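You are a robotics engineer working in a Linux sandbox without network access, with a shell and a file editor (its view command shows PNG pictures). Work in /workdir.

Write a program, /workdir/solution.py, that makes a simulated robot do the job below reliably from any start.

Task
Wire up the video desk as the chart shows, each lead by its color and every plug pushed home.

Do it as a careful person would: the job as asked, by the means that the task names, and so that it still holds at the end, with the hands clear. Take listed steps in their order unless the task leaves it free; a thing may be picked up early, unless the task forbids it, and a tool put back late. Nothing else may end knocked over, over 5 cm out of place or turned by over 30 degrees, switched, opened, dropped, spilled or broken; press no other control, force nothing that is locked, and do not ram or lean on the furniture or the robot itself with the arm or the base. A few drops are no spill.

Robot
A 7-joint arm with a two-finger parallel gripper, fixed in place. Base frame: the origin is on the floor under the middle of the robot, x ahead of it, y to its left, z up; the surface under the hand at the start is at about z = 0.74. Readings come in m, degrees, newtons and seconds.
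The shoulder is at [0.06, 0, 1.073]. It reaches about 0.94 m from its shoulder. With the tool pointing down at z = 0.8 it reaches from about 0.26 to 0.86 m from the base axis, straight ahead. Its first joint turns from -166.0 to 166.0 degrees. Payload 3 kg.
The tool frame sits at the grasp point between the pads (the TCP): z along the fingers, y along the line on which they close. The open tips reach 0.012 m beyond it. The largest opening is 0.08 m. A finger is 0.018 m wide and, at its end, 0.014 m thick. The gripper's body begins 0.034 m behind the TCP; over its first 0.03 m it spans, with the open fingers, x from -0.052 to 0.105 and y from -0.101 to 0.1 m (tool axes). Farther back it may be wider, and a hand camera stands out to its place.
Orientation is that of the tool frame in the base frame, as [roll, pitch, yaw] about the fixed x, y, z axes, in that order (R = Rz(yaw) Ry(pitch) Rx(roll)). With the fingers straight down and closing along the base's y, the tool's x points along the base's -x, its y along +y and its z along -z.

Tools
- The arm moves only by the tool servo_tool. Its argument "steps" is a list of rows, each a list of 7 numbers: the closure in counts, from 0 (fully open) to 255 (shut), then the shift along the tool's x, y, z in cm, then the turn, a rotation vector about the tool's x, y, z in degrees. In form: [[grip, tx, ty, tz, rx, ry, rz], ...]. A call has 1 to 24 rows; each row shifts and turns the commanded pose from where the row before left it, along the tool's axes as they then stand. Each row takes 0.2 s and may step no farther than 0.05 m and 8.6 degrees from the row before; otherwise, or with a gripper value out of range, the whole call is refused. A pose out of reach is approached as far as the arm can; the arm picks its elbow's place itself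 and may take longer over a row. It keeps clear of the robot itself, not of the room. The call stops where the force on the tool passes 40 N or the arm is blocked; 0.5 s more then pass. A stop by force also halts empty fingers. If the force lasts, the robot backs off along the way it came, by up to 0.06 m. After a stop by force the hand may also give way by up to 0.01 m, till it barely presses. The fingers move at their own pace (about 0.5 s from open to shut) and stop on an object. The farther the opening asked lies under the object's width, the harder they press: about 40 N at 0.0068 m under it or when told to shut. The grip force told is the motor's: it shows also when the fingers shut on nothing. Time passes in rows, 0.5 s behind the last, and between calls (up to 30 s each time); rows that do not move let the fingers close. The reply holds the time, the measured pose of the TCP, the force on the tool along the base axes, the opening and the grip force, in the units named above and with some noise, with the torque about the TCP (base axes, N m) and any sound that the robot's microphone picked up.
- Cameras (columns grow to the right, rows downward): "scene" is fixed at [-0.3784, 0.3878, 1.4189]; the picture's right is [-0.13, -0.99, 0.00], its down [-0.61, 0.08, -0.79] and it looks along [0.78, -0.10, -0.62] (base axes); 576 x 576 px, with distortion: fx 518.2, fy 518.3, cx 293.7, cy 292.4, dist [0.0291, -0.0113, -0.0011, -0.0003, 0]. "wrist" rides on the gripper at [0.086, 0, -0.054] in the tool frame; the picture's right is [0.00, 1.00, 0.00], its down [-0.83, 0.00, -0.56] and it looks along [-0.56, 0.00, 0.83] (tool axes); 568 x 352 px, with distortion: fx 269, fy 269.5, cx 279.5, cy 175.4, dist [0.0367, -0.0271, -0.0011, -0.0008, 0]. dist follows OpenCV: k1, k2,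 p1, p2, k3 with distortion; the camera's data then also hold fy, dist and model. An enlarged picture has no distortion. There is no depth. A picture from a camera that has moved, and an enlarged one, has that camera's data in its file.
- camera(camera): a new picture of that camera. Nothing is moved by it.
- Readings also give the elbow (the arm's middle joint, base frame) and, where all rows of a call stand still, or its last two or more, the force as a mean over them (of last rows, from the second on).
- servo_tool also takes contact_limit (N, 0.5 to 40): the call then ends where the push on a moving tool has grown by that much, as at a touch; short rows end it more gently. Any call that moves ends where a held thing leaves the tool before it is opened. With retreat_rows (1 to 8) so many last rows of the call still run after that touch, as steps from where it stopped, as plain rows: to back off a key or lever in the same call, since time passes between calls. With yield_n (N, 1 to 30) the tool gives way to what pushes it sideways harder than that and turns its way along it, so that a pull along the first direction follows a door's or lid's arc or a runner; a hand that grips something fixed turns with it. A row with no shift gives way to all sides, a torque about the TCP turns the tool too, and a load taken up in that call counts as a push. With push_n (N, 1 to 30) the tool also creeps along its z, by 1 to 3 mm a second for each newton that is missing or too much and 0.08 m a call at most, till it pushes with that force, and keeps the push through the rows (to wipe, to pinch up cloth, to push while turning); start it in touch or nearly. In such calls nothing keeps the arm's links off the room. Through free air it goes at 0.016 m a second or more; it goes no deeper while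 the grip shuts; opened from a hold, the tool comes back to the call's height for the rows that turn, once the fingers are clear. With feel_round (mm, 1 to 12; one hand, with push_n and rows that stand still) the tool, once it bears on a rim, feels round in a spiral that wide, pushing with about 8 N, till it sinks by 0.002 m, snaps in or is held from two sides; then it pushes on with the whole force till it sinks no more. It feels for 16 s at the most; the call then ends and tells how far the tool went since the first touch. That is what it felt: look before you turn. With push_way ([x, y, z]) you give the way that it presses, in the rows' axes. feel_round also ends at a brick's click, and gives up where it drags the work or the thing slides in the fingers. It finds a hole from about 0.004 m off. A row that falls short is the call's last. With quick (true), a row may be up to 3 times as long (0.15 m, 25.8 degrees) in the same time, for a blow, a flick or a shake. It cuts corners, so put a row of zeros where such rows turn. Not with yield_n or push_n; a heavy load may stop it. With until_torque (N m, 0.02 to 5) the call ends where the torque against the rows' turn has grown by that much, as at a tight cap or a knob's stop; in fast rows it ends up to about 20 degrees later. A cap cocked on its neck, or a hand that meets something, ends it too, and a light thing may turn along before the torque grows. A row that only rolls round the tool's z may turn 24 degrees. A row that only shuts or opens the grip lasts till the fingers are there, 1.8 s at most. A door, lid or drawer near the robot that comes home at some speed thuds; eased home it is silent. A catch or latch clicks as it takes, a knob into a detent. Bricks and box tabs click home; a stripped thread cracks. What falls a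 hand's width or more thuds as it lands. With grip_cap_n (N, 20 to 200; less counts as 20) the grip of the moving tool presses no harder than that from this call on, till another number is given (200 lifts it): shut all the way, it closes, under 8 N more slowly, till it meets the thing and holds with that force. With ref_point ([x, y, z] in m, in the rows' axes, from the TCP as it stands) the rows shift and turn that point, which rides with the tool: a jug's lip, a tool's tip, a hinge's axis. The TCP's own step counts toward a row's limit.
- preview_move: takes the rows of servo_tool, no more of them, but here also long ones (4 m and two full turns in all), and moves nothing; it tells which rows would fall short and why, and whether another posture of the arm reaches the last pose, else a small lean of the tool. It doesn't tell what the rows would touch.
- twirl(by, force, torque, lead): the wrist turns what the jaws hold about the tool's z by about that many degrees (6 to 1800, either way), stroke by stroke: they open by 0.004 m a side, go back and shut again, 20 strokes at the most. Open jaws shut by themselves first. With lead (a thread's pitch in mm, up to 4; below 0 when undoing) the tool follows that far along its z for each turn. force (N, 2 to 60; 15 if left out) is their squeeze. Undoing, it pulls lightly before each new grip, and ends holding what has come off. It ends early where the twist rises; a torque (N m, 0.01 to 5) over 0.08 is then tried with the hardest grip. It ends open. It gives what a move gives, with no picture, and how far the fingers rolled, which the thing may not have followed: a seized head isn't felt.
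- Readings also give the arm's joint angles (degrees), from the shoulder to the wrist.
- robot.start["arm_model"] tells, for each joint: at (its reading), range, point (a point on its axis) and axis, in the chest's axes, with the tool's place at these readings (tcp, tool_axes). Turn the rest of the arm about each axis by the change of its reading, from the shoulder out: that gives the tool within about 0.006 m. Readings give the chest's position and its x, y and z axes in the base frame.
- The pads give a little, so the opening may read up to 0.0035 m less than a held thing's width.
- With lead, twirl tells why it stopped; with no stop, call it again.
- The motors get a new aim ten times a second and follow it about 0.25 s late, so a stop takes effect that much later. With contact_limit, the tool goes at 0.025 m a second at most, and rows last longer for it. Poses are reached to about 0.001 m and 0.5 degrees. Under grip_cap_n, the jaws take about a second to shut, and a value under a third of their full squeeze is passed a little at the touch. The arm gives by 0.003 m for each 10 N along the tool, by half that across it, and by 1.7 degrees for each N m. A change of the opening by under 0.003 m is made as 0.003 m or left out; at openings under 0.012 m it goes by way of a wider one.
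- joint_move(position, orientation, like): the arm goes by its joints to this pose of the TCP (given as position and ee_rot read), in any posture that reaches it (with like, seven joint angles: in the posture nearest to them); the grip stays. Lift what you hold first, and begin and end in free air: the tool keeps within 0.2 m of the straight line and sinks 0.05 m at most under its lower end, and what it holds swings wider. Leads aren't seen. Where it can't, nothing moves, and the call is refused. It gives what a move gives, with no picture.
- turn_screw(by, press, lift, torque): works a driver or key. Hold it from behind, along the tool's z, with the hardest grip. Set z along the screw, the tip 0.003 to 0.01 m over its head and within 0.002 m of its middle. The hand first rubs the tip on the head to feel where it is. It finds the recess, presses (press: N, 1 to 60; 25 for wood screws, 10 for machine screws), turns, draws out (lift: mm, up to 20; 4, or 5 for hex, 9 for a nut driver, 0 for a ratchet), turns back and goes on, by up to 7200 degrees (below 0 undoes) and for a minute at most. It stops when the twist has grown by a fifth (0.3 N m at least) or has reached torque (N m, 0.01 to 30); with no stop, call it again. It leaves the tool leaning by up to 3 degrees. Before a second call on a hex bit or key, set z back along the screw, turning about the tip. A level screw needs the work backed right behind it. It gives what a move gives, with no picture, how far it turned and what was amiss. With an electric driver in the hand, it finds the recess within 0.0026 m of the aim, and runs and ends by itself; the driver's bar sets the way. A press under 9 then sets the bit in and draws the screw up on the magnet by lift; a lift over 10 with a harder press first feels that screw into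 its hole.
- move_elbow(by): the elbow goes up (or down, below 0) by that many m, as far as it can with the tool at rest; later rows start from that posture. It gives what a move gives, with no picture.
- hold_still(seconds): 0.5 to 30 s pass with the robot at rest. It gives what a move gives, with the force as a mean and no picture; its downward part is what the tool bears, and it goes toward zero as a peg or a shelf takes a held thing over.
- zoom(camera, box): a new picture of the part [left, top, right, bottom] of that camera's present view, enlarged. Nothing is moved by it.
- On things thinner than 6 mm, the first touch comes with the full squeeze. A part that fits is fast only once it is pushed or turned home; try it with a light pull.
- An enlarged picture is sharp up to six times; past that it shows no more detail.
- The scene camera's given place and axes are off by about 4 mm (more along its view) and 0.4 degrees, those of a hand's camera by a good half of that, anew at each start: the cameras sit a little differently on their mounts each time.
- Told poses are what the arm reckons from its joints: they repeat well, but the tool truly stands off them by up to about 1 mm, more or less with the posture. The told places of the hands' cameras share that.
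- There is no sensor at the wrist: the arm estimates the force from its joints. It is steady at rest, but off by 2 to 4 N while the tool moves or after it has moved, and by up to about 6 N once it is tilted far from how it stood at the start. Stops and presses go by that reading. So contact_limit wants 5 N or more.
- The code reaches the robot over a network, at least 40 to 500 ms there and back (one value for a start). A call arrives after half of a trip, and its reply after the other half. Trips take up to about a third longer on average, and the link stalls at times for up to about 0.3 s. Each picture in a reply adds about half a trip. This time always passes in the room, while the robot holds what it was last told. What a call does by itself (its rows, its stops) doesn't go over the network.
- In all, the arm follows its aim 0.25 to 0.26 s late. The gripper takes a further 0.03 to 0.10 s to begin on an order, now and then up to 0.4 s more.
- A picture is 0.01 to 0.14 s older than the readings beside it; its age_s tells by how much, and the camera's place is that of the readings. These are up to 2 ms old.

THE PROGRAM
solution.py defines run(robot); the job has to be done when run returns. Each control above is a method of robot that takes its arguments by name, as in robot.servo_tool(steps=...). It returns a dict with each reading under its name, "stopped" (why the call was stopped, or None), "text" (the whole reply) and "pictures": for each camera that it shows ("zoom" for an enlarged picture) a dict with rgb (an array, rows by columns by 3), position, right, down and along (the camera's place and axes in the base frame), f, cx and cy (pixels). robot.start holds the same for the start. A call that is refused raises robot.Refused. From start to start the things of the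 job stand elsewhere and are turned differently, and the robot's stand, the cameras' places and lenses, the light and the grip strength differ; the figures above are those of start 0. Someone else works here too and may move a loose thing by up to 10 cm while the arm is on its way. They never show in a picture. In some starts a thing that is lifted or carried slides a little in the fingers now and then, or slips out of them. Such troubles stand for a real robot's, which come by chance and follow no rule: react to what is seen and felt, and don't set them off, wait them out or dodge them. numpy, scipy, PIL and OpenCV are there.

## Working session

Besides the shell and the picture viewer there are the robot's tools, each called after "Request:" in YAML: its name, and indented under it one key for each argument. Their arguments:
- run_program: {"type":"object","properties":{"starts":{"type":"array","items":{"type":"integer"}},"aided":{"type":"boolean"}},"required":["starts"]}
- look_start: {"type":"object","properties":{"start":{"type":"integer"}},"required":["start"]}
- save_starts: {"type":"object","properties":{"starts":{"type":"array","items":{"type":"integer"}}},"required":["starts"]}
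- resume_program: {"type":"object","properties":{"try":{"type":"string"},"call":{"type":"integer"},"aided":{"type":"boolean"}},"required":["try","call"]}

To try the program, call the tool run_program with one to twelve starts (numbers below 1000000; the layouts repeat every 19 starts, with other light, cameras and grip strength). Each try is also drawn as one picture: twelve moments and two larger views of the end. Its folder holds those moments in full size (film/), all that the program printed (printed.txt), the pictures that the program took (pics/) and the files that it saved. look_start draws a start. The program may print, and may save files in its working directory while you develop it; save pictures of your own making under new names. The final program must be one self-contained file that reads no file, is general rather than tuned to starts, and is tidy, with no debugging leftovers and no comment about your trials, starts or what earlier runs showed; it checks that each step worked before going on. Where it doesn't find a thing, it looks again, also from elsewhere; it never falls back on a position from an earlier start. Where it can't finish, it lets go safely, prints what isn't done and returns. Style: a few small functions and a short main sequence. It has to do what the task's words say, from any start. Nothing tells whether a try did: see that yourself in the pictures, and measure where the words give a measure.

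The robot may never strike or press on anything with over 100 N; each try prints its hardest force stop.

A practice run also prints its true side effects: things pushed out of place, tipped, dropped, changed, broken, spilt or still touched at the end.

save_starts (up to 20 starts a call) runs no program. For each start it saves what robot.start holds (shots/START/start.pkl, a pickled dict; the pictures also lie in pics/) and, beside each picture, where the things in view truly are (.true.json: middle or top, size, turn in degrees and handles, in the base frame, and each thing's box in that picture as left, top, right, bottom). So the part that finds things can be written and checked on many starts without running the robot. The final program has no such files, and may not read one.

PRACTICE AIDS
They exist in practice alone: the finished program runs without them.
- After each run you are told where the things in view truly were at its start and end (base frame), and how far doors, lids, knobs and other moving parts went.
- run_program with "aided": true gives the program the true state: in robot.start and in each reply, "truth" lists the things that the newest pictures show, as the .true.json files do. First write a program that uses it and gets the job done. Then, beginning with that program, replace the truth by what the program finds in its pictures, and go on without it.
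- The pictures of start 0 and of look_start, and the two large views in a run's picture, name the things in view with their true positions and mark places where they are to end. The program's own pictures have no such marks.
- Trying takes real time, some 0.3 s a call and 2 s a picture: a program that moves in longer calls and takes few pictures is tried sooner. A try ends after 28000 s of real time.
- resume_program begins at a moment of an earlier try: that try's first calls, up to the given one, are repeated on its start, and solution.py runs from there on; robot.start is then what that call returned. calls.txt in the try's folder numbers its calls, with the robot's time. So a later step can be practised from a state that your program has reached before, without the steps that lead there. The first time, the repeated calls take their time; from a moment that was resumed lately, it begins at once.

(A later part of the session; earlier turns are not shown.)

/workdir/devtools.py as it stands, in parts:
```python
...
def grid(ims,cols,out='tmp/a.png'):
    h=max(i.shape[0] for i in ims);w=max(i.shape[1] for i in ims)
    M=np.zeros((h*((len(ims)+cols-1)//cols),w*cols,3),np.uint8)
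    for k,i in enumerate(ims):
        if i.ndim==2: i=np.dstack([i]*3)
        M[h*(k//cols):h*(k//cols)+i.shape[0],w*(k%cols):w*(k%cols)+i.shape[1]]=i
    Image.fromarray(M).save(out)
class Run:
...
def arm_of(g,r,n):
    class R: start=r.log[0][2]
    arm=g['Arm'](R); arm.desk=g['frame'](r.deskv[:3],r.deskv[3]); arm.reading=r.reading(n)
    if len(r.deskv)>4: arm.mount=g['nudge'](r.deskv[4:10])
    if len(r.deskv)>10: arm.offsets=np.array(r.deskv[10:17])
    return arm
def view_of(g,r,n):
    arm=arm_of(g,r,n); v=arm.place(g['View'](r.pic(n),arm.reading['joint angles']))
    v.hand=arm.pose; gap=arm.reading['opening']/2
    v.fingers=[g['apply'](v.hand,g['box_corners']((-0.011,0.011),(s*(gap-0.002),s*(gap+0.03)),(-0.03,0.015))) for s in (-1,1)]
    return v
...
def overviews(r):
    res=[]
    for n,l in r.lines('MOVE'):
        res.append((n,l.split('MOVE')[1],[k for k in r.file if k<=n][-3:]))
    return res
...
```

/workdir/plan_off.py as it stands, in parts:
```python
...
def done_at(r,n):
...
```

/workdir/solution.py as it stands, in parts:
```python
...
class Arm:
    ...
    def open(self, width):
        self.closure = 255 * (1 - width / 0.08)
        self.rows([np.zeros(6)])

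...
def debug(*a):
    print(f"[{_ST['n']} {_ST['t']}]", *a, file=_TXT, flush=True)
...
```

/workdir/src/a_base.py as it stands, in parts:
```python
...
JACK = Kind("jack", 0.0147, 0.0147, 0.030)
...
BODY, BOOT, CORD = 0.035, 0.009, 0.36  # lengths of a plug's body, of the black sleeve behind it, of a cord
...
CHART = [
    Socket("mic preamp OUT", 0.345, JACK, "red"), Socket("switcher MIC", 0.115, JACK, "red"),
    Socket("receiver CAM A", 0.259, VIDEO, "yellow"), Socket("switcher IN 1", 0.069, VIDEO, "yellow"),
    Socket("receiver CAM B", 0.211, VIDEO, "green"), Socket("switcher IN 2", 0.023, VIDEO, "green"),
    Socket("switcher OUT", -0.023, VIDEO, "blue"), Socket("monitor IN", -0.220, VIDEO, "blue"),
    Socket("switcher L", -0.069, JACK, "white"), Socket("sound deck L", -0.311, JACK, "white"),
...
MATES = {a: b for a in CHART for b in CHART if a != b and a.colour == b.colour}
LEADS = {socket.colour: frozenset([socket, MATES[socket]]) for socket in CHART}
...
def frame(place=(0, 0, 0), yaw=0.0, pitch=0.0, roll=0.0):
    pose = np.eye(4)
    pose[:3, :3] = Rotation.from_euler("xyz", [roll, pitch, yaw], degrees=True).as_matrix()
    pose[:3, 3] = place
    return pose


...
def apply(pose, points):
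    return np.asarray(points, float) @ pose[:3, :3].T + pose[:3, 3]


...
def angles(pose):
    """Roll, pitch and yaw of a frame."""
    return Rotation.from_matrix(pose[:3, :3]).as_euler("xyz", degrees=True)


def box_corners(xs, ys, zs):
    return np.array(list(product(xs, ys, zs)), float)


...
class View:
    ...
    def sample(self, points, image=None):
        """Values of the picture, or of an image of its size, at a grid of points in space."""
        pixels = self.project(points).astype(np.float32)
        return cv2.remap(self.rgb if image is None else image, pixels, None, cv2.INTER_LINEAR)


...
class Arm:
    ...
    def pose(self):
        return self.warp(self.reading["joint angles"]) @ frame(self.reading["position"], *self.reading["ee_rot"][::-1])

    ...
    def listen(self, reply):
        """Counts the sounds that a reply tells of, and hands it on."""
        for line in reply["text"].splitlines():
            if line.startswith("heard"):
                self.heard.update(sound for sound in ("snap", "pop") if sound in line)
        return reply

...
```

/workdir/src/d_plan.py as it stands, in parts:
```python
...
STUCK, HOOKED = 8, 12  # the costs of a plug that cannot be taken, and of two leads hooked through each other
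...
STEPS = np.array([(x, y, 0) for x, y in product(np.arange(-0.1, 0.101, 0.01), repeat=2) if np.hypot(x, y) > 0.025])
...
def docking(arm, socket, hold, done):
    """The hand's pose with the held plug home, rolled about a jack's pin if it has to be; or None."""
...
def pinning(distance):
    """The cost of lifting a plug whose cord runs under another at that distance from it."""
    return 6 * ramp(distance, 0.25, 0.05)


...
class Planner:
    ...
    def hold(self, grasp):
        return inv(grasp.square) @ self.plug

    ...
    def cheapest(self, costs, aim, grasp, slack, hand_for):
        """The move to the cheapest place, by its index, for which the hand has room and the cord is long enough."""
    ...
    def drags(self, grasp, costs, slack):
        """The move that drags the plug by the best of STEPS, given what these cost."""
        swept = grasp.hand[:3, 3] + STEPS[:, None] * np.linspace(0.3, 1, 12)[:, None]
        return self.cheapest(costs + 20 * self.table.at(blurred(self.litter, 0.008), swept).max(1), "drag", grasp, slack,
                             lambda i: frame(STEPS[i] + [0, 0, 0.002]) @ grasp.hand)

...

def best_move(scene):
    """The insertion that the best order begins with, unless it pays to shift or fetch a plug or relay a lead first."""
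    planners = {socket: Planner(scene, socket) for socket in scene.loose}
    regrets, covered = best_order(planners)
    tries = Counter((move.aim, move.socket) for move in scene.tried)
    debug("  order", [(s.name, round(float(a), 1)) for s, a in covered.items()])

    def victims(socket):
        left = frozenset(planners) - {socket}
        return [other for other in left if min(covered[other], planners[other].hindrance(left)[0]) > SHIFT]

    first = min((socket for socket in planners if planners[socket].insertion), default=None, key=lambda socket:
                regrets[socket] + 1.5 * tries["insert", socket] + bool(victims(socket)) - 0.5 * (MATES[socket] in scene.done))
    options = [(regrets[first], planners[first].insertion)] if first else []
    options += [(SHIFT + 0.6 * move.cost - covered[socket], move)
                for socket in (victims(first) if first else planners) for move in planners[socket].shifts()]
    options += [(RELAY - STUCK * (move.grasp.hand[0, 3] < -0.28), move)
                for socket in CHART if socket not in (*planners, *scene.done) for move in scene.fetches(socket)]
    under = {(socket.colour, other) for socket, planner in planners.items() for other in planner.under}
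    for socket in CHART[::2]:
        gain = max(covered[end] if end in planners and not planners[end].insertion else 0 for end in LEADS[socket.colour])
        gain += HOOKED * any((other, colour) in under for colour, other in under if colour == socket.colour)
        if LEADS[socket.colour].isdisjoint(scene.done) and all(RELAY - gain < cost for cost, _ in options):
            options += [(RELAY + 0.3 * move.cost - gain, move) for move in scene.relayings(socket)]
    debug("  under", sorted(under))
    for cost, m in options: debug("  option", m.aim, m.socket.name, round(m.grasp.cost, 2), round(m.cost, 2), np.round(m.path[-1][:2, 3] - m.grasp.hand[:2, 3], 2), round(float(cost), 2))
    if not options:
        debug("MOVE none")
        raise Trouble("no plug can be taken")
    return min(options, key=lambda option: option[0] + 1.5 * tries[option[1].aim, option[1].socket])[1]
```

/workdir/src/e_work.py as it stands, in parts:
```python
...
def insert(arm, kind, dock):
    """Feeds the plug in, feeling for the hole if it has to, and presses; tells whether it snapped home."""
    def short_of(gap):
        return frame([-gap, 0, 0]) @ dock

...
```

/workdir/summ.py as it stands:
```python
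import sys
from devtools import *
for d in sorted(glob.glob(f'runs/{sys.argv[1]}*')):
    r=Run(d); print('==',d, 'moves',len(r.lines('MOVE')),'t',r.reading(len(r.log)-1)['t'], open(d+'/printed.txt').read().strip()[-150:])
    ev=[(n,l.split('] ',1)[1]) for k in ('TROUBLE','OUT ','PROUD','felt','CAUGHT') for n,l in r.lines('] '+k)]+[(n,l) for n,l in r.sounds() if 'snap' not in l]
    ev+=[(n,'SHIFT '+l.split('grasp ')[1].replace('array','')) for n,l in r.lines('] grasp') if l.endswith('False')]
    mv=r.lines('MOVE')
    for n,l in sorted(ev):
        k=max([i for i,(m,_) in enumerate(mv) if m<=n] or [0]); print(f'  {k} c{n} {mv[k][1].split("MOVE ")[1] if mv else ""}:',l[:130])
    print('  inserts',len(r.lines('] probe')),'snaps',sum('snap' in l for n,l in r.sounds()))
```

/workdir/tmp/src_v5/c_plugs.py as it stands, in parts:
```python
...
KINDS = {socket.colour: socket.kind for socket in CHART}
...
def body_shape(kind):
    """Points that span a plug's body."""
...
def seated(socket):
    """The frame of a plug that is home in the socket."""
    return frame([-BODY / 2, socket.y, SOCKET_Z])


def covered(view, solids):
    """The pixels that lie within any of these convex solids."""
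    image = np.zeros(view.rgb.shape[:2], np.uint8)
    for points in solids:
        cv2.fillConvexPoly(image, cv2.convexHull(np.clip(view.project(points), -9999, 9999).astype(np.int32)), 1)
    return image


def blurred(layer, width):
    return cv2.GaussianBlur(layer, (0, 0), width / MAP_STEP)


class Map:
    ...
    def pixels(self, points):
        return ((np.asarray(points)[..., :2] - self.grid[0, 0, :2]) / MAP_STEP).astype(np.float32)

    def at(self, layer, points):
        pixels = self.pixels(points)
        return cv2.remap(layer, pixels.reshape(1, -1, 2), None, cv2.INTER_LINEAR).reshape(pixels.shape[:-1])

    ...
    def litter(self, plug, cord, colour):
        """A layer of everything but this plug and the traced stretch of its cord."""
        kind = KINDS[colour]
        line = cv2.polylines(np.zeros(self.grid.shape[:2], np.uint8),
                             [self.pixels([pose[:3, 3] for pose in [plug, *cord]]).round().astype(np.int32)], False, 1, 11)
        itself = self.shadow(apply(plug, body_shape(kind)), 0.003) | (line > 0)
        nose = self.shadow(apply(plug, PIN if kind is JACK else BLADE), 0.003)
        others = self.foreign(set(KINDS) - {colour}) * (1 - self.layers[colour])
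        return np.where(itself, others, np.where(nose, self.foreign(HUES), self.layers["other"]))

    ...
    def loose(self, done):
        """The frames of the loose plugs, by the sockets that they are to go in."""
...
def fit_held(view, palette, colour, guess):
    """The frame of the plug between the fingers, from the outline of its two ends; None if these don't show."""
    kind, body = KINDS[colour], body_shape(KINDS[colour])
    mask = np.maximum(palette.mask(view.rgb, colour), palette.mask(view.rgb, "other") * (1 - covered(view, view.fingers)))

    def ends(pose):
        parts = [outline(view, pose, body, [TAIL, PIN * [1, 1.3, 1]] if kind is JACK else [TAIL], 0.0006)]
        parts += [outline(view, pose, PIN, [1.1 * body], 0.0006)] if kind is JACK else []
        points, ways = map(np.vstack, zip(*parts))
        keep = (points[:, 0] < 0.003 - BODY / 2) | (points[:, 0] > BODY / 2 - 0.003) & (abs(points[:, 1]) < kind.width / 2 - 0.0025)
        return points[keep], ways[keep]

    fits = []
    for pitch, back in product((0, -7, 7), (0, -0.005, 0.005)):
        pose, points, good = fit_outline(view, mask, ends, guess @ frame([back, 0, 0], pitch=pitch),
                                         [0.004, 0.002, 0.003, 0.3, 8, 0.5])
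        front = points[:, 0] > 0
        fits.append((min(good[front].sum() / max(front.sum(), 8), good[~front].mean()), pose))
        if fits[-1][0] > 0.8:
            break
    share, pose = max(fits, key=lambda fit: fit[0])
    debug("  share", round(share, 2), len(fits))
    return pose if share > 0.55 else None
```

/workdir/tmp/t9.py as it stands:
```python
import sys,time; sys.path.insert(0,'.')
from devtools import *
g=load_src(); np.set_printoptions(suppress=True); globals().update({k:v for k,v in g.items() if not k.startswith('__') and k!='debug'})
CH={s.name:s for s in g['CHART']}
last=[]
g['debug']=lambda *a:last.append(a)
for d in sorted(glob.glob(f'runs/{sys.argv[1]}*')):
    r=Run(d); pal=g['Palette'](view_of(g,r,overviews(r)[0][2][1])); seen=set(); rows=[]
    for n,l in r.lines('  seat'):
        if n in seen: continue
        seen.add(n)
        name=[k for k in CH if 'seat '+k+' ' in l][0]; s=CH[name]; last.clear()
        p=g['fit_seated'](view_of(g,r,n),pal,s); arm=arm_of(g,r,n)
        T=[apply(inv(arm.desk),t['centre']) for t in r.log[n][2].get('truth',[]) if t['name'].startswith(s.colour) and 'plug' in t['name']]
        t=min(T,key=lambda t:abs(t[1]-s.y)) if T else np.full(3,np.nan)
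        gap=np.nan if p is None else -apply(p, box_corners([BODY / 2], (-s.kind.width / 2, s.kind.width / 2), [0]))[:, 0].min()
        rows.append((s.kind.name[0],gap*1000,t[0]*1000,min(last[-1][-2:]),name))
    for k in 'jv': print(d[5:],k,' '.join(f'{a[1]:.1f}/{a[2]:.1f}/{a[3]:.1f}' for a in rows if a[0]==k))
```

```bash
cd /workdir; python3 summ.py 038; grep -h -B1 eased runs/038_start110/debug.txt | head -40; python3 tmp/t9.py 038 | tail -12
```

```text
== runs/038_start110 moves 15 t 940.8 All plugs are home.
  6 c219 receiver CAM A: SHIFT drag 1.39 6.15 [-0.192  0.036] -105 [-0.01 -0.1 ] False
  8 c267 receiver CAM A: SHIFT drag 1.48 5.25 [-0.201  0.004] -95 [-0.03 -0.07] False
  inserts 12 snaps 12
== runs/038_start111 moves 16 t 842.9 All plugs are home.
  7 c240 switcher L: SHIFT drag 0.0 1.13 [-0.151 -0.183] 170 [-0.08  0.03] False
  8 c260 switcher L: SHIFT drag 0.0 0.48 [-0.212 -0.142] -164 [-0.03 -0.  ] False
  12 c367 sound deck L: SHIFT drag 0.0 1.87 [-0.16  -0.231] 120 [-0.04  0.03] False
  14 c434 sound deck L: felt [-0.012  -0.0001  0.0003] stopped in row 3: it sank and bears again, or is held from two sides; the commanded pose is now the
  inserts 12 snaps 12
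== runs/038_start112 moves 17 t 916.9 All plugs are home.
  3 c125 monitor IN: SHIFT drag 0.0 1.18 [-0.145 -0.111] -155 [-0.1  -0.03] False
  4 c144 switcher IN 1: SHIFT carry 1.06 3.03 [-0.108  0.168] 144 [-0.09  0.01] False
  4 c156 switcher IN 1: TROUBLE the arm was stopped: stopped in row 2: the force on the tool changed by as much as was ask
  14 c423 monitor IN: SHIFT drag 1.03 1.89 [-0.186 -0.128] 109 [-0.    0.04] False
  inserts 12 snaps 12
== runs/038_start113 moves 15 t 1024.8 All plugs are home.
  4 c158 switcher IN 2: SHIFT drag 0.0 1.13 [-0.079  0.11 ] 159 [-0.06 -0.1 ] False
  9 c296 receiver CAM A: SHIFT relay 1.42 3.52 [-0.287  0.052] 168 [-0.003 -0.208] False
  inserts 12 snaps 12
[59 103.4] press [-0.0203 -0.3113  0.0433] [-26.7  -1.4   2.6] 1 True
[60 104.4] eased [-0.0204 -0.3111  0.0433] [-10.9  -5.9  -0.7]
--
[89 166.9] press [-0.025  -0.2206  0.0441] [-25.5   3.9   5. ] 1 True
[90 167.9] eased [-0.025  -0.2206  0.0441] [-13.6   0.1   1.5]
--
[116 225.0] press [-0.022   0.0685  0.0434] [-25.    0.9   6.8] 1 True
[117 226.0] eased [-0.022   0.0685  0.0434] [-11.5  -0.7   2.8]
--
[148 291.7] press [-0.0155 -0.0692  0.0427] [-31.4   3.4   7.2] 1 True
[149 292.7] eased [-0.0155 -0.0692  0.0427] [-13.7   2.1   2.5]
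--
[177 350.1] press [-0.0249 -0.0234  0.0442] [-21.7   2.7   4.8] 1 True
[178 351.0] eased [-0.0249 -0.0234  0.0441] [-11.    2.3   1.9]
--
[206 410.8] press [-0.022   0.0225  0.0431] [-22.1   1.    4.1] 1 True
[207 411.8] eased [-0.0221  0.0226  0.043 ] [-8.9 -0.9  0.2]
--
[254 516.4] press [-0.022   0.2109  0.0431] [-14.3   0.3   2.8] 1 True
[255 517.3] eased [-0.022   0.2109  0.0431] [-9.4 -1.5  3.3]
--
[305 625.3] press [-0.0206  0.1147  0.0431] [-25.    1.3   4. ] 1 True
[306 626.3] eased [-0.0206  0.1147  0.0431] [-10.7   1.3   0.1]
--
[338 691.9] press [-0.0193  0.3451  0.0434] [-28.6  -1.9   6.5] 1 True
[339 692.8] eased [-0.0193  0.345   0.0434] [-11.3  -0.4   2.5]
--
[368 760.0] press [-0.0206  0.2591  0.0433] [-27.7  -3.7   9.1] 1 True
[369 761.0] eased [-0.0208  0.2591  0.0432] [-9.9 -1.   4.4]
--
[397 822.7] press [-0.0198 -0.1157  0.0433] [-20.4   4.2   7. ] 1 True
[398 823.7] eased [-0.0199 -0.1156  0.0433] [-9.2  3.   3.9]
--
[425 883.3] press [-0.0211 -0.359   0.0439] [-23.3   0.8   1.8] 1 True
[426 884.3] eased [-0.0211 -0.3589  0.0438] [-10.   -4.8  -1.7]
038_start110 j -0.9/nan/0.9 -1.0/nan/0.9 -1.2/nan/0.9 -0.9/nan/0.9 -0.5/nan/0.8 -0.7/nan/1.0
038_start110 v -1.6/nan/1.0 -1.6/nan/0.9 -1.3/nan/1.0 -1.4/nan/1.0 -1.6/nan/0.9 -1.6/nan/0.9
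038_start111 j -0.9/nan/1.0 -1.0/nan/0.9 -0.3/nan/0.9 -0.6/nan/0.9 -0.7/nan/0.9 -0.6/nan/0.9
038_start111 v -1.2/nan/1.0 -1.6/nan/0.9 -1.2/nan/1.0 -1.5/nan/1.0 -1.2/nan/1.0 -1.6/nan/0.9
038_start112 j -1.1/nan/0.9 -1.1/nan/0.9 -0.6/nan/1.0 -0.8/nan/1.0 -0.2/nan/1.0 -0.5/nan/1.0
038_start112 v -1.7/nan/1.0 -1.6/nan/1.0 -1.5/nan/1.0 -1.4/nan/1.0 -0.9/nan/1.0 -1.3/nan/1.0 -1.4/nan/1.0 -1.3/nan/1.0 -1.4/nan/1.0
038_start113 j -0.6/nan/1.0 -0.6/nan/1.0 -1.1/nan/0.9 -0.9/nan/0.9 -1.0/nan/0.9 -0.9/nan/1.0
038_start113 v -1.8/nan/1.0 -1.3/nan/1.0 -1.9/nan/1.0 -1.7/nan/1.0 -1.9/nan/1.0 -1.6/nan/1.0
```

View /workdir/runs/038_start112/film.png

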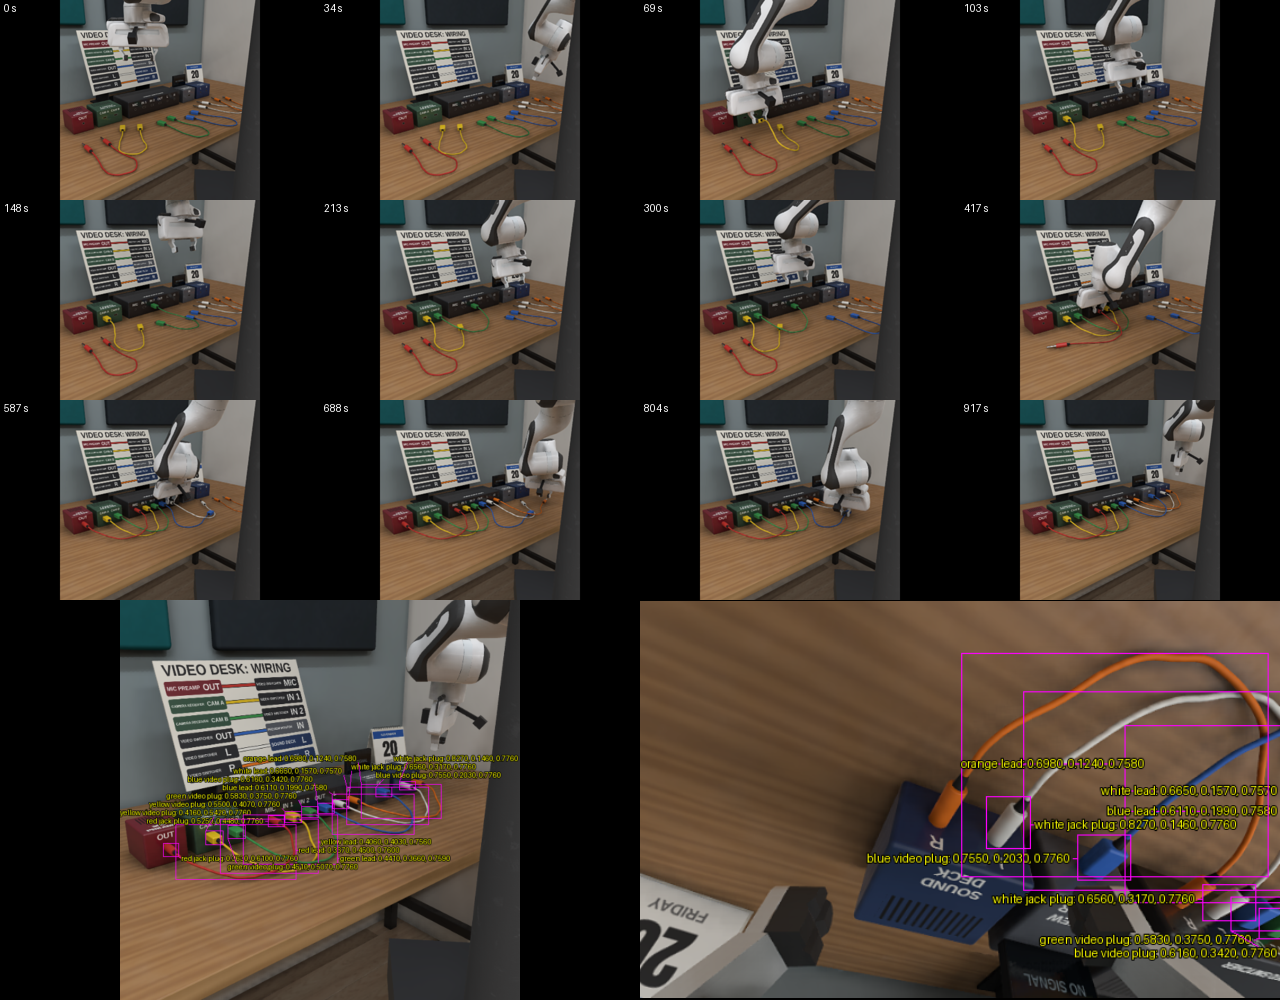

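```bash
cd /workdir; rm -rf tmp/src_v6; cp -r src tmp/src_v6; cat > final.sh <<'E'
#!/bin/bash
cd /workdir; python3 - <<'P'
import glob, ast
text = "".join(open(p).read() for p in sorted(glob.glob("src/[a-z]_*.py")))
text = "".join(l for l in text.splitlines(True) if "debug(" not in l).rstrip() + "\n"
ast.parse(text); open("solution.py", "w").write(text)
P
E
chmod +x final.sh; ./final.sh; wc solution.py; grep -n -i -E "debug|truth|open\(\"|pickle|start [0-9]|trial|earlier" solution.py; python3 -m pyflakes solution.py 2>&1 | head; awk 'length>120' solution.py | wc -l; awk 'length>125{print length": "FNR}' solution.py
python3 - <<'E'
import ast,re
src=open('/workdir/solution.py').read(); t=ast.parse(src)
names=[n.id for n in ast.walk(t) if isinstance(n,ast.Name) and isinstance(n.ctx,ast.Load)]+[n.attr for n in ast.walk(t) if isinstance(n,ast.Attribute)]
from collections import Counter
c=Counter(names)
for n in ast.walk(t):
    if isinstance(n,(ast.FunctionDef,ast.ClassDef)) and not c[n.name] and not n.name.startswith('__'): print('unused def',n.name)
    if isinstance(n,(ast.Import,ast.ImportFrom)):
        for a in n.names:
            if not c[a.asname or a.name]: print('unused import',a.name)
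    if isinstance(n,ast.FunctionDef):
        st={x.id for x in ast.walk(n) if isinstance(x,ast.Name) and isinstance(x.ctx,ast.Store)}|{a.arg for a in n.args.args}
        ld={x.id for x in ast.walk(n) if isinstance(x,ast.Name) and isinstance(x.ctx,ast.Load)}
        if st-ld-{'_','self'}: print(n.name,st-ld-{'_','self'})
        if n.end_lineno-n.lineno>24: print('long',n.name,n.end_lineno-n.lineno+1)
for n in t.body:
    if isinstance(n,ast.Assign):
        for x in ast.walk(n.targets[0]):
            if isinstance(x,ast.Name) and not c[x.id]: print('unused const',x.id)
E
```

```text
 1279  8382 67115 solution.py
python3.13: No module named pyflakes
16
132: 677
129: 894
126: 999
long best_move 26
unused def run
```

```bash
cd /workdir; for f in src/[a-z]_*.py; do awk -v f=$f 'length>120 && !/debug\(/{print f":"FNR": "$0}' $f; done
```

```text
src/a_base.py:210:         self.reading = self.listen(self.robot.joint_move(position=pose[:3, 3].tolist(), orientation=angles(pose).tolist(),
src/c_plugs.py:113:         return cv2.morphologyEx(np.max([self.layers[name] for name in colours], axis=0), cv2.MORPH_OPEN, np.ones((3, 3)))
src/c_plugs.py:149:                              [self.pixels([pose[:3, 3] for pose in [plug, *cord]]).round().astype(np.int32)], False, 1, 11)
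src/c_plugs.py:263:     top = np.median(view.sample(apply(seated(socket), box_corners((-0.012, -0.008), (-0.002, 0.002), [0.007]))[None], light))
src/c_plugs.py:283:     mask = np.maximum(palette.mask(view.rgb, colour), palette.mask(view.rgb, "other") * (1 - covered(view, view.fingers)))
src/c_plugs.py:289:         keep = (points[:, 0] < 0.003 - BODY / 2) | (points[:, 0] > BODY / 2 - 0.003) & (abs(points[:, 1]) < kind.width / 2 - 0.0025)
src/d_plan.py:138:         """Ways to draw a plug that does not show towards its socket by the cord, up over the table's edge if need be."""
src/d_plan.py:203:             if hold[0, 0] < 0 and hold[0, 3] < 0.005 and docking(self.scene.arm, self.socket, hold, self.scene.done) is not None:
src/d_plan.py:210:         blame = {colour: self.table.at(blurred(self.table.layers[colour], 0.015), place) for colour in LEADS} | {own: 0.005}
src/d_plan.py:252:         return self.cheapest(costs + 20 * self.table.at(blurred(self.litter, 0.008), swept).max(1), "drag", grasp, slack,
src/d_plan.py:264:             yield from self.drags(grasp, costs + 0.5 * grasp.cost * (1 + ahead) + 0.015 * max(abs(heading) - 60, 0), 0.27)
src/d_plan.py:266:             for move in self.cheapest(costs + 0.3 + pinning(min(self.under.values(), default=np.inf)), "carry", grasp, 0.27,
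src/d_plan.py:309:                 regrets[socket] + 1.5 * tries["insert", socket] + bool(victims(socket)) - 0.5 * (MATES[socket] in scene.done))
src/d_plan.py:317:         gain = max(covered[end] if end in planners and not planners[end].insertion else 0 for end in LEADS[socket.colour])
src/e_work.py:113:     arm.line(short_of(kind.nose - 0.012 if kind is JACK else -0.002), stride=0.002, contact_limit=8 if kind is JACK else 20)
src/e_work.py:187:             return -apply(plug, box_corners([BODY / 2], (-socket.kind.width / 2, socket.kind.width / 2), [0]))[:, 0].min()
```

```bash
cd /workdir; python3 - <<'E'
def rep(p, pairs):
    s=open(p).read()
    for a,b in pairs:
        assert s.count(a)==1,(p,a)
        s=s.replace(a,b)
    open(p,'w').write(s)
rep('src/a_base.py',[('''        self.reading = self.listen(self.robot.joint_move(position=pose[:3, 3].tolist(), orientation=angles(pose).tolist(),
                                                         like=list(map(float, upright))))
''','''        self.reading = self.listen(self.robot.joint_move(
            position=pose[:3, 3].tolist(), orientation=angles(pose).tolist(), like=list(map(float, upright))))
''')])
rep('src/c_plugs.py',[
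('''        return cv2.morphologyEx(np.max([self.layers[name] for name in colours], axis=0), cv2.MORPH_OPEN, np.ones((3, 3)))
''','''        layer = np.max([self.layers[name] for name in colours], axis=0)
        return cv2.morphologyEx(layer, cv2.MORPH_OPEN, np.ones((3, 3)))
'''),
('''        kind = KINDS[colour]
        line = cv2.polylines(np.zeros(self.grid.shape[:2], np.uint8),
                             [self.pixels([pose[:3, 3] for pose in [plug, *cord]]).round().astype(np.int32)], False, 1, 11)
''','''        kind, track = KINDS[colour], self.pixels([pose[:3, 3] for pose in [plug, *cord]]).round().astype(np.int32)
        line = cv2.polylines(np.zeros(self.grid.shape[:2], np.uint8), [track], False, 1, 11)
'''),
('''    top = np.median(view.sample(apply(seated(socket), box_corners((-0.012, -0.008), (-0.002, 0.002), [0.007]))[None], light))
''','''    patch = apply(seated(socket), box_corners((-0.012, -0.008), (-0.002, 0.002), [0.007]))
    top = np.median(view.sample(patch[None], light))
'''),
('''    kind, body = KINDS[colour], body_shape(KINDS[colour])
    mask = np.maximum(palette.mask(view.rgb, colour), palette.mask(view.rgb, "other") * (1 - covered(view, view.fingers)))
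''','''    kind, body, free = KINDS[colour], body_shape(KINDS[colour]), 1 - covered(view, view.fingers)
    mask = np.maximum(palette.mask(view.rgb, colour), palette.mask(view.rgb, "other") * free)
'''),
('''        keep = (points[:, 0] < 0.003 - BODY / 2) | (points[:, 0] > BODY / 2 - 0.003) & (abs(points[:, 1]) < kind.width / 2 - 0.0025)
''','''        x, y, _ = points.T
        keep = (x < 0.003 - BODY / 2) | (x > BODY / 2 - 0.003) & (abs(y) < kind.width / 2 - 0.0025)
''')])
rep('src/d_plan.py',[
('''"""Ways to draw a plug that does not show towards its socket by the cord, up over the table's edge if need be."""''',
 '''"""Ways to draw a hidden plug towards its socket by the cord, up over the table's edge if need be."""'''),
('''            if hold[0, 0] < 0 and hold[0, 3] < 0.005 and docking(self.scene.arm, self.socket, hold, self.scene.done) is not None:
''','''            usable = hold[0, 0] < 0 and hold[0, 3] < 0.005  # its tip is under the camera and well ahead of the fingers
            if usable and docking(self.scene.arm, self.socket, hold, self.scene.done) is not None:
'''),
('''        blame = {colour: self.table.at(blurred(self.table.layers[colour], 0.015), place) for colour in LEADS} | {own: 0.005}
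''','''        blame = {colour: self.table.at(blurred(self.table.layers[colour], 0.015), place) for colour in LEADS}
        blame[own] = 0.005
'''),
('''        return self.cheapest(costs + 20 * self.table.at(blurred(self.litter, 0.008), swept).max(1), "drag", grasp, slack,
                             lambda i: frame(STEPS[i] + [0, 0, 0.002]) @ grasp.hand)
''','''        costs = costs + 20 * self.table.at(blurred(self.litter, 0.008), swept).max(1)
        return self.cheapest(costs, "drag", grasp, slack, lambda i: frame(STEPS[i] + [0, 0, 0.002]) @ grasp.hand)
'''),
('''            yield from self.drags(grasp, costs + 0.5 * grasp.cost * (1 + ahead) + 0.015 * max(abs(heading) - 60, 0), 0.27)
''','''            askew = 0.015 * max(abs(heading) - 60, 0)
            yield from self.drags(grasp, costs + 0.5 * grasp.cost * (1 + ahead) + askew, 0.27)
'''),
('''            for move in self.cheapest(costs + 0.3 + pinning(min(self.under.values(), default=np.inf)), "carry", grasp, 0.27,
''','''            pinned = pinning(min(self.under.values(), default=np.inf))
            for move in self.cheapest(costs + 0.3 + pinned, "carry", grasp, 0.27,
'''),
('''    first = min((socket for socket in planners if planners[socket].insertion), default=None, key=lambda socket:
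                regrets[socket] + 1.5 * tries["insert", socket] + bool(victims(socket)) - 0.5 * (MATES[socket] in scene.done))
''','''    def reluctance(socket):
        finishes_lead = MATES[socket] in scene.done
        return regrets[socket] + 1.5 * tries["insert", socket] + bool(victims(socket)) - 0.5 * finishes_lead

    first = min((socket for socket in planners if planners[socket].insertion), default=None, key=reluctance)
'''),
('''    under = {(socket.colour, other) for socket, planner in planners.items() for other in planner.under}
    for socket in CHART[::2]:
        gain = max(covered[end] if end in planners and not planners[end].insertion else 0 for end in LEADS[socket.colour])
        gain += HOOKED * any((other, colour) in under for colour, other in under if colour == socket.colour)
        if LEADS''','''    for socket in CHART[::2]:
        gain = relaying_gain(socket.colour, planners, covered)
        if LEADS'''),
('''    debug("  under", sorted(under))
''',''),
('''def best_move(scene):''','''def relaying_gain(colour, planners, covered):
    """What is saved by laying that lead anew: its plugs that cannot be taken, and its being hooked through another."""
    under = {(socket.colour, other) for socket, planner in planners.items() for other in planner.under}
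    stuck = max(covered[end] if end in planners and not planners[end].insertion else 0 for end in LEADS[colour])
    return stuck + HOOKED * any({(colour, other), (other, colour)} <= under for other in LEADS)


def best_move(scene):'''),
])
rep('src/e_work.py',[
('''    arm.line(short_of(kind.nose - 0.012 if kind is JACK else -0.002), stride=0.002, contact_limit=8 if kind is JACK else 20)
''','''    gap, force = (kind.nose - 0.012, 8) if kind is JACK else (-0.002, 20)
    arm.line(short_of(gap), stride=0.002, contact_limit=force)
'''),
('''            return -apply(plug, box_corners([BODY / 2], (-socket.kind.width / 2, socket.kind.width / 2), [0]))[:, 0].min()
''','''            shoulders = box_corners([BODY / 2], (-socket.kind.width / 2, socket.kind.width / 2), [0])
            return -apply(plug, shoulders)[:, 0].min()
''')])
E
./final.sh; awk 'length>120{print length": "FNR": "$0}' solution.py; cat plan_off.py; sed -n '/^def relaying_gain/,/^# ----/p' solution.py
```

```text
"""usage: plan_off.py RUN round [round...]: replans offline, draws the best move"""
import sys,time
from devtools import *
g=load_src(); np.set_printoptions(suppress=True)
def done_at(r,n):
    CH={s.name:s for s in g['CHART']}; done=[]; cur=None
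    ev=sorted([(k,0,l) for k,l in r.lines('MOVE')]+[(k,1,l) for k,l in r.sounds() if 'snap' in l]+[(k,2,l) for k,l in r.lines('] OUT')])
    for k,t,l in ev:
        if k>n: break
        if t==0: cur=CH.get(l.split('MOVE ')[1])
        elif t==1 and cur and cur not in done: done.append(cur)
        elif t==2 and True:
            for s in list(done):
                if s.name+' ' in l: done.remove(s)
    return done
def replan(r,k,verbose=True,step=0.0019):
    n,name,ns=overviews(r)[k]; views=[view_of(g,r,i) for i in ns]; arm=arm_of(g,r,n); done=done_at(r,n)
    g['debug']=(lambda *a:print(*a)) if verbose else (lambda *a:None)
    t=time.time(); pal=g['Palette'](views[1]); table=g['Map'](views,pal,done); loose=table.loose(done); t1=time.time()
    im=topview(g,r,ns,step); px=lambda p:(int((0.47-p[1])/step),int((0.02-p[0])/step))
    for s,p in loose.items():
        cv2.arrowedLine(im,px(p[:3,3]),px(g['apply'](p,[0.03,0,0])),(0,0,0),1)
        for q in table.trace(p,s.colour): cv2.circle(im,px(q[:3,3]),1,(0,0,0),-1)
    try:
        m=g['best_move'](g['Scene'](arm,table,loose,done,[]))
        cv2.circle(im,px(m.grasp.hand[:3,3]),6,(255,0,255),2)
        cv2.arrowedLine(im,px(m.grasp.hand[:3,3]),px(g['seated'](m.socket)[:3,3] if m.aim=='insert' else m.path[-1][:3,3]),(255,0,255) if len(m.path)>1 else (0,255,255),2)
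        txt=f'{m.aim} {m.socket.name} {m.cost:.1f}'
    except g['Trouble']: txt='none'
    print(r.dir,k,len(loose),len(done),txt,round(t1-t,1),round(time.time()-t1,1))
    cv2.putText(im,f'{r.dir[5:]} {k} {txt}',(4,im.shape[0]-5),0,0.5,(255,255,0),1)
    return im
if __name__=='__main__':
    ims=[]; verbose='-v' in sys.argv
    for a in sys.argv[1:]:
        if 'start' in a: r=Run(a)
        elif a!='-v': ims.append(replan(r,int(a),verbose))
    grid(ims,3)
def relaying_gain(colour, planners, covered):
    """What is saved by laying that lead anew: its plugs that cannot be taken, and its being hooked through another."""
    under = {(socket.colour, other) for socket, planner in planners.items() for other in planner.under}
    stuck = max(covered[end] if end in planners and not planners[end].insertion else 0 for end in LEADS[colour])
    return stuck + HOOKED * any({(colour, other), (other, colour)} <= under for other in LEADS)


def best_move(scene):
    """The insertion that the best order begins with, unless it pays to shift or fetch a plug or relay a lead first."""
    planners = {socket: Planner(scene, socket) for socket in scene.loose}
    regrets, covered = best_order(planners)
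    tries = Counter((move.aim, move.socket) for move in scene.tried)

    def victims(socket):
        left = frozenset(planners) - {socket}
        return [other for other in left if min(covered[other], planners[other].hindrance(left)[0]) > SHIFT]

    def reluctance(socket):
        finishes_lead = MATES[socket] in scene.done
        return regrets[socket] + 1.5 * tries["insert", socket] + bool(victims(socket)) - 0.5 * finishes_lead

    first = min((socket for socket in planners if planners[socket].insertion), default=None, key=reluctance)
    options = [(regrets[first], planners[first].insertion)] if first else []
    options += [(SHIFT + 0.6 * move.cost - covered[socket], move)
                for socket in (victims(first) if first else planners) for move in planners[socket].shifts()]
    options += [(RELAY - STUCK * (move.grasp.hand[0, 3] < -0.28), move)
                for socket in CHART if socket not in (*planners, *scene.done) for move in scene.fetches(socket)]
    for socket in CHART[::2]:
        gain = relaying_gain(socket.colour, planners, covered)
        if LEADS[socket.colour].isdisjoint(scene.done) and all(RELAY - gain < cost for cost, _ in options):
            options += [(RELAY + 0.3 * move.cost - gain, move) for move in scene.relayings(socket)]
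    if not options:
        raise Trouble("no plug can be taken")
    return min(options, key=lambda option: option[0] + 1.5 * tries[option[1].aim, option[1].socket])[1]


# ---------------------------------------------------------------- handling a plug
```

```bash
cd /workdir; sed -i 's|# its tip is under the camera and well ahead of the fingers|# it points away from the camera, well out of the fingers|' src/d_plan.py; ./final.sh; grep -n -A8 "def load_src" devtools.py; cat > tmp/eq.py <<'E'
import sys,glob; sys.path.insert(0,'.')
from devtools import *
import plan_off
def load(d):
    g={}; exec("".join(open(p).read() for p in sorted(glob.glob(d+'/[a-z]_*.py'))),g); g['debug']=lambda *a:None; return g
gs=[load('tmp/src_v6'),load('src')]
for d,ks in (('runs/038_start113',(0,4,9)),('runs/038_start112',(3,4,14)),('runs/038_start110',(6,8))):
    r=Run(d)
    for k in ks:
        out=[]
        for g in gs:
            plan_off.g=g
            n,name,ns=overviews(r)[k]; views=[view_of(g,r,i) for i in ns]; arm=arm_of(g,r,n); done=plan_off.done_at(r,n)
            pal=g['Palette'](views[1]); table=g['Map'](views,pal,done)
            m=g['best_move'](g['Scene'](arm,table,table.loose(done),done,[]))
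            out.append((m.aim,m.socket.name,round(float(m.cost),4),np.round(m.path[-1][:3,3],4).tolist()))
        print(d,k,out[0]==out[1],out[1])
E
python3 tmp/eq.py
```

```text
42:def load_src():
43-    g={'debug':lambda *a:None}; exec(source(),g); return g
44-def arm_of(g,r,n):
45-    class R: start=r.log[0][2]
46-    arm=g['Arm'](R); arm.desk=g['frame'](r.deskv[:3],r.deskv[3]); arm.reading=r.reading(n)
47-    if len(r.deskv)>4: arm.mount=g['nudge'](r.deskv[4:10])
48-    if len(r.deskv)>10: arm.offsets=np.array(r.deskv[10:17])
49-    return arm
50-def view_of(g,r,n):
runs/038_start113 0 True ('insert', 'sound deck L', 0.0, [-0.085, -0.2015, 0.068])
runs/038_start113 4 True ('drag', 'switcher IN 2', 1.1396, [-0.1368, 0.0091, 0.0173])
runs/038_start113 9 True ('relay', 'receiver CAM A', 3.5211, [-0.29, -0.1559, 0.025])
runs/038_start112 3 True ('drag', 'monitor IN', 1.3264, [-0.2446, -0.1316, 0.0173])
runs/038_start112 4 True ('drag', 'switcher IN 1', 4.3474, [-0.2659, 0.2867, 0.0154])
runs/038_start112 14 True ('drag', 'monitor IN', 2.4369, [-0.2154, -0.0479, 0.0154])
runs/038_start110 6 True ('drag', 'receiver CAM A', 6.3424, [-0.2026, -0.0629, 0.0154])
runs/038_start110 8 True ('drag', 'receiver CAM A', 5.0688, [-0.2136, -0.0245, 0.0154])
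```

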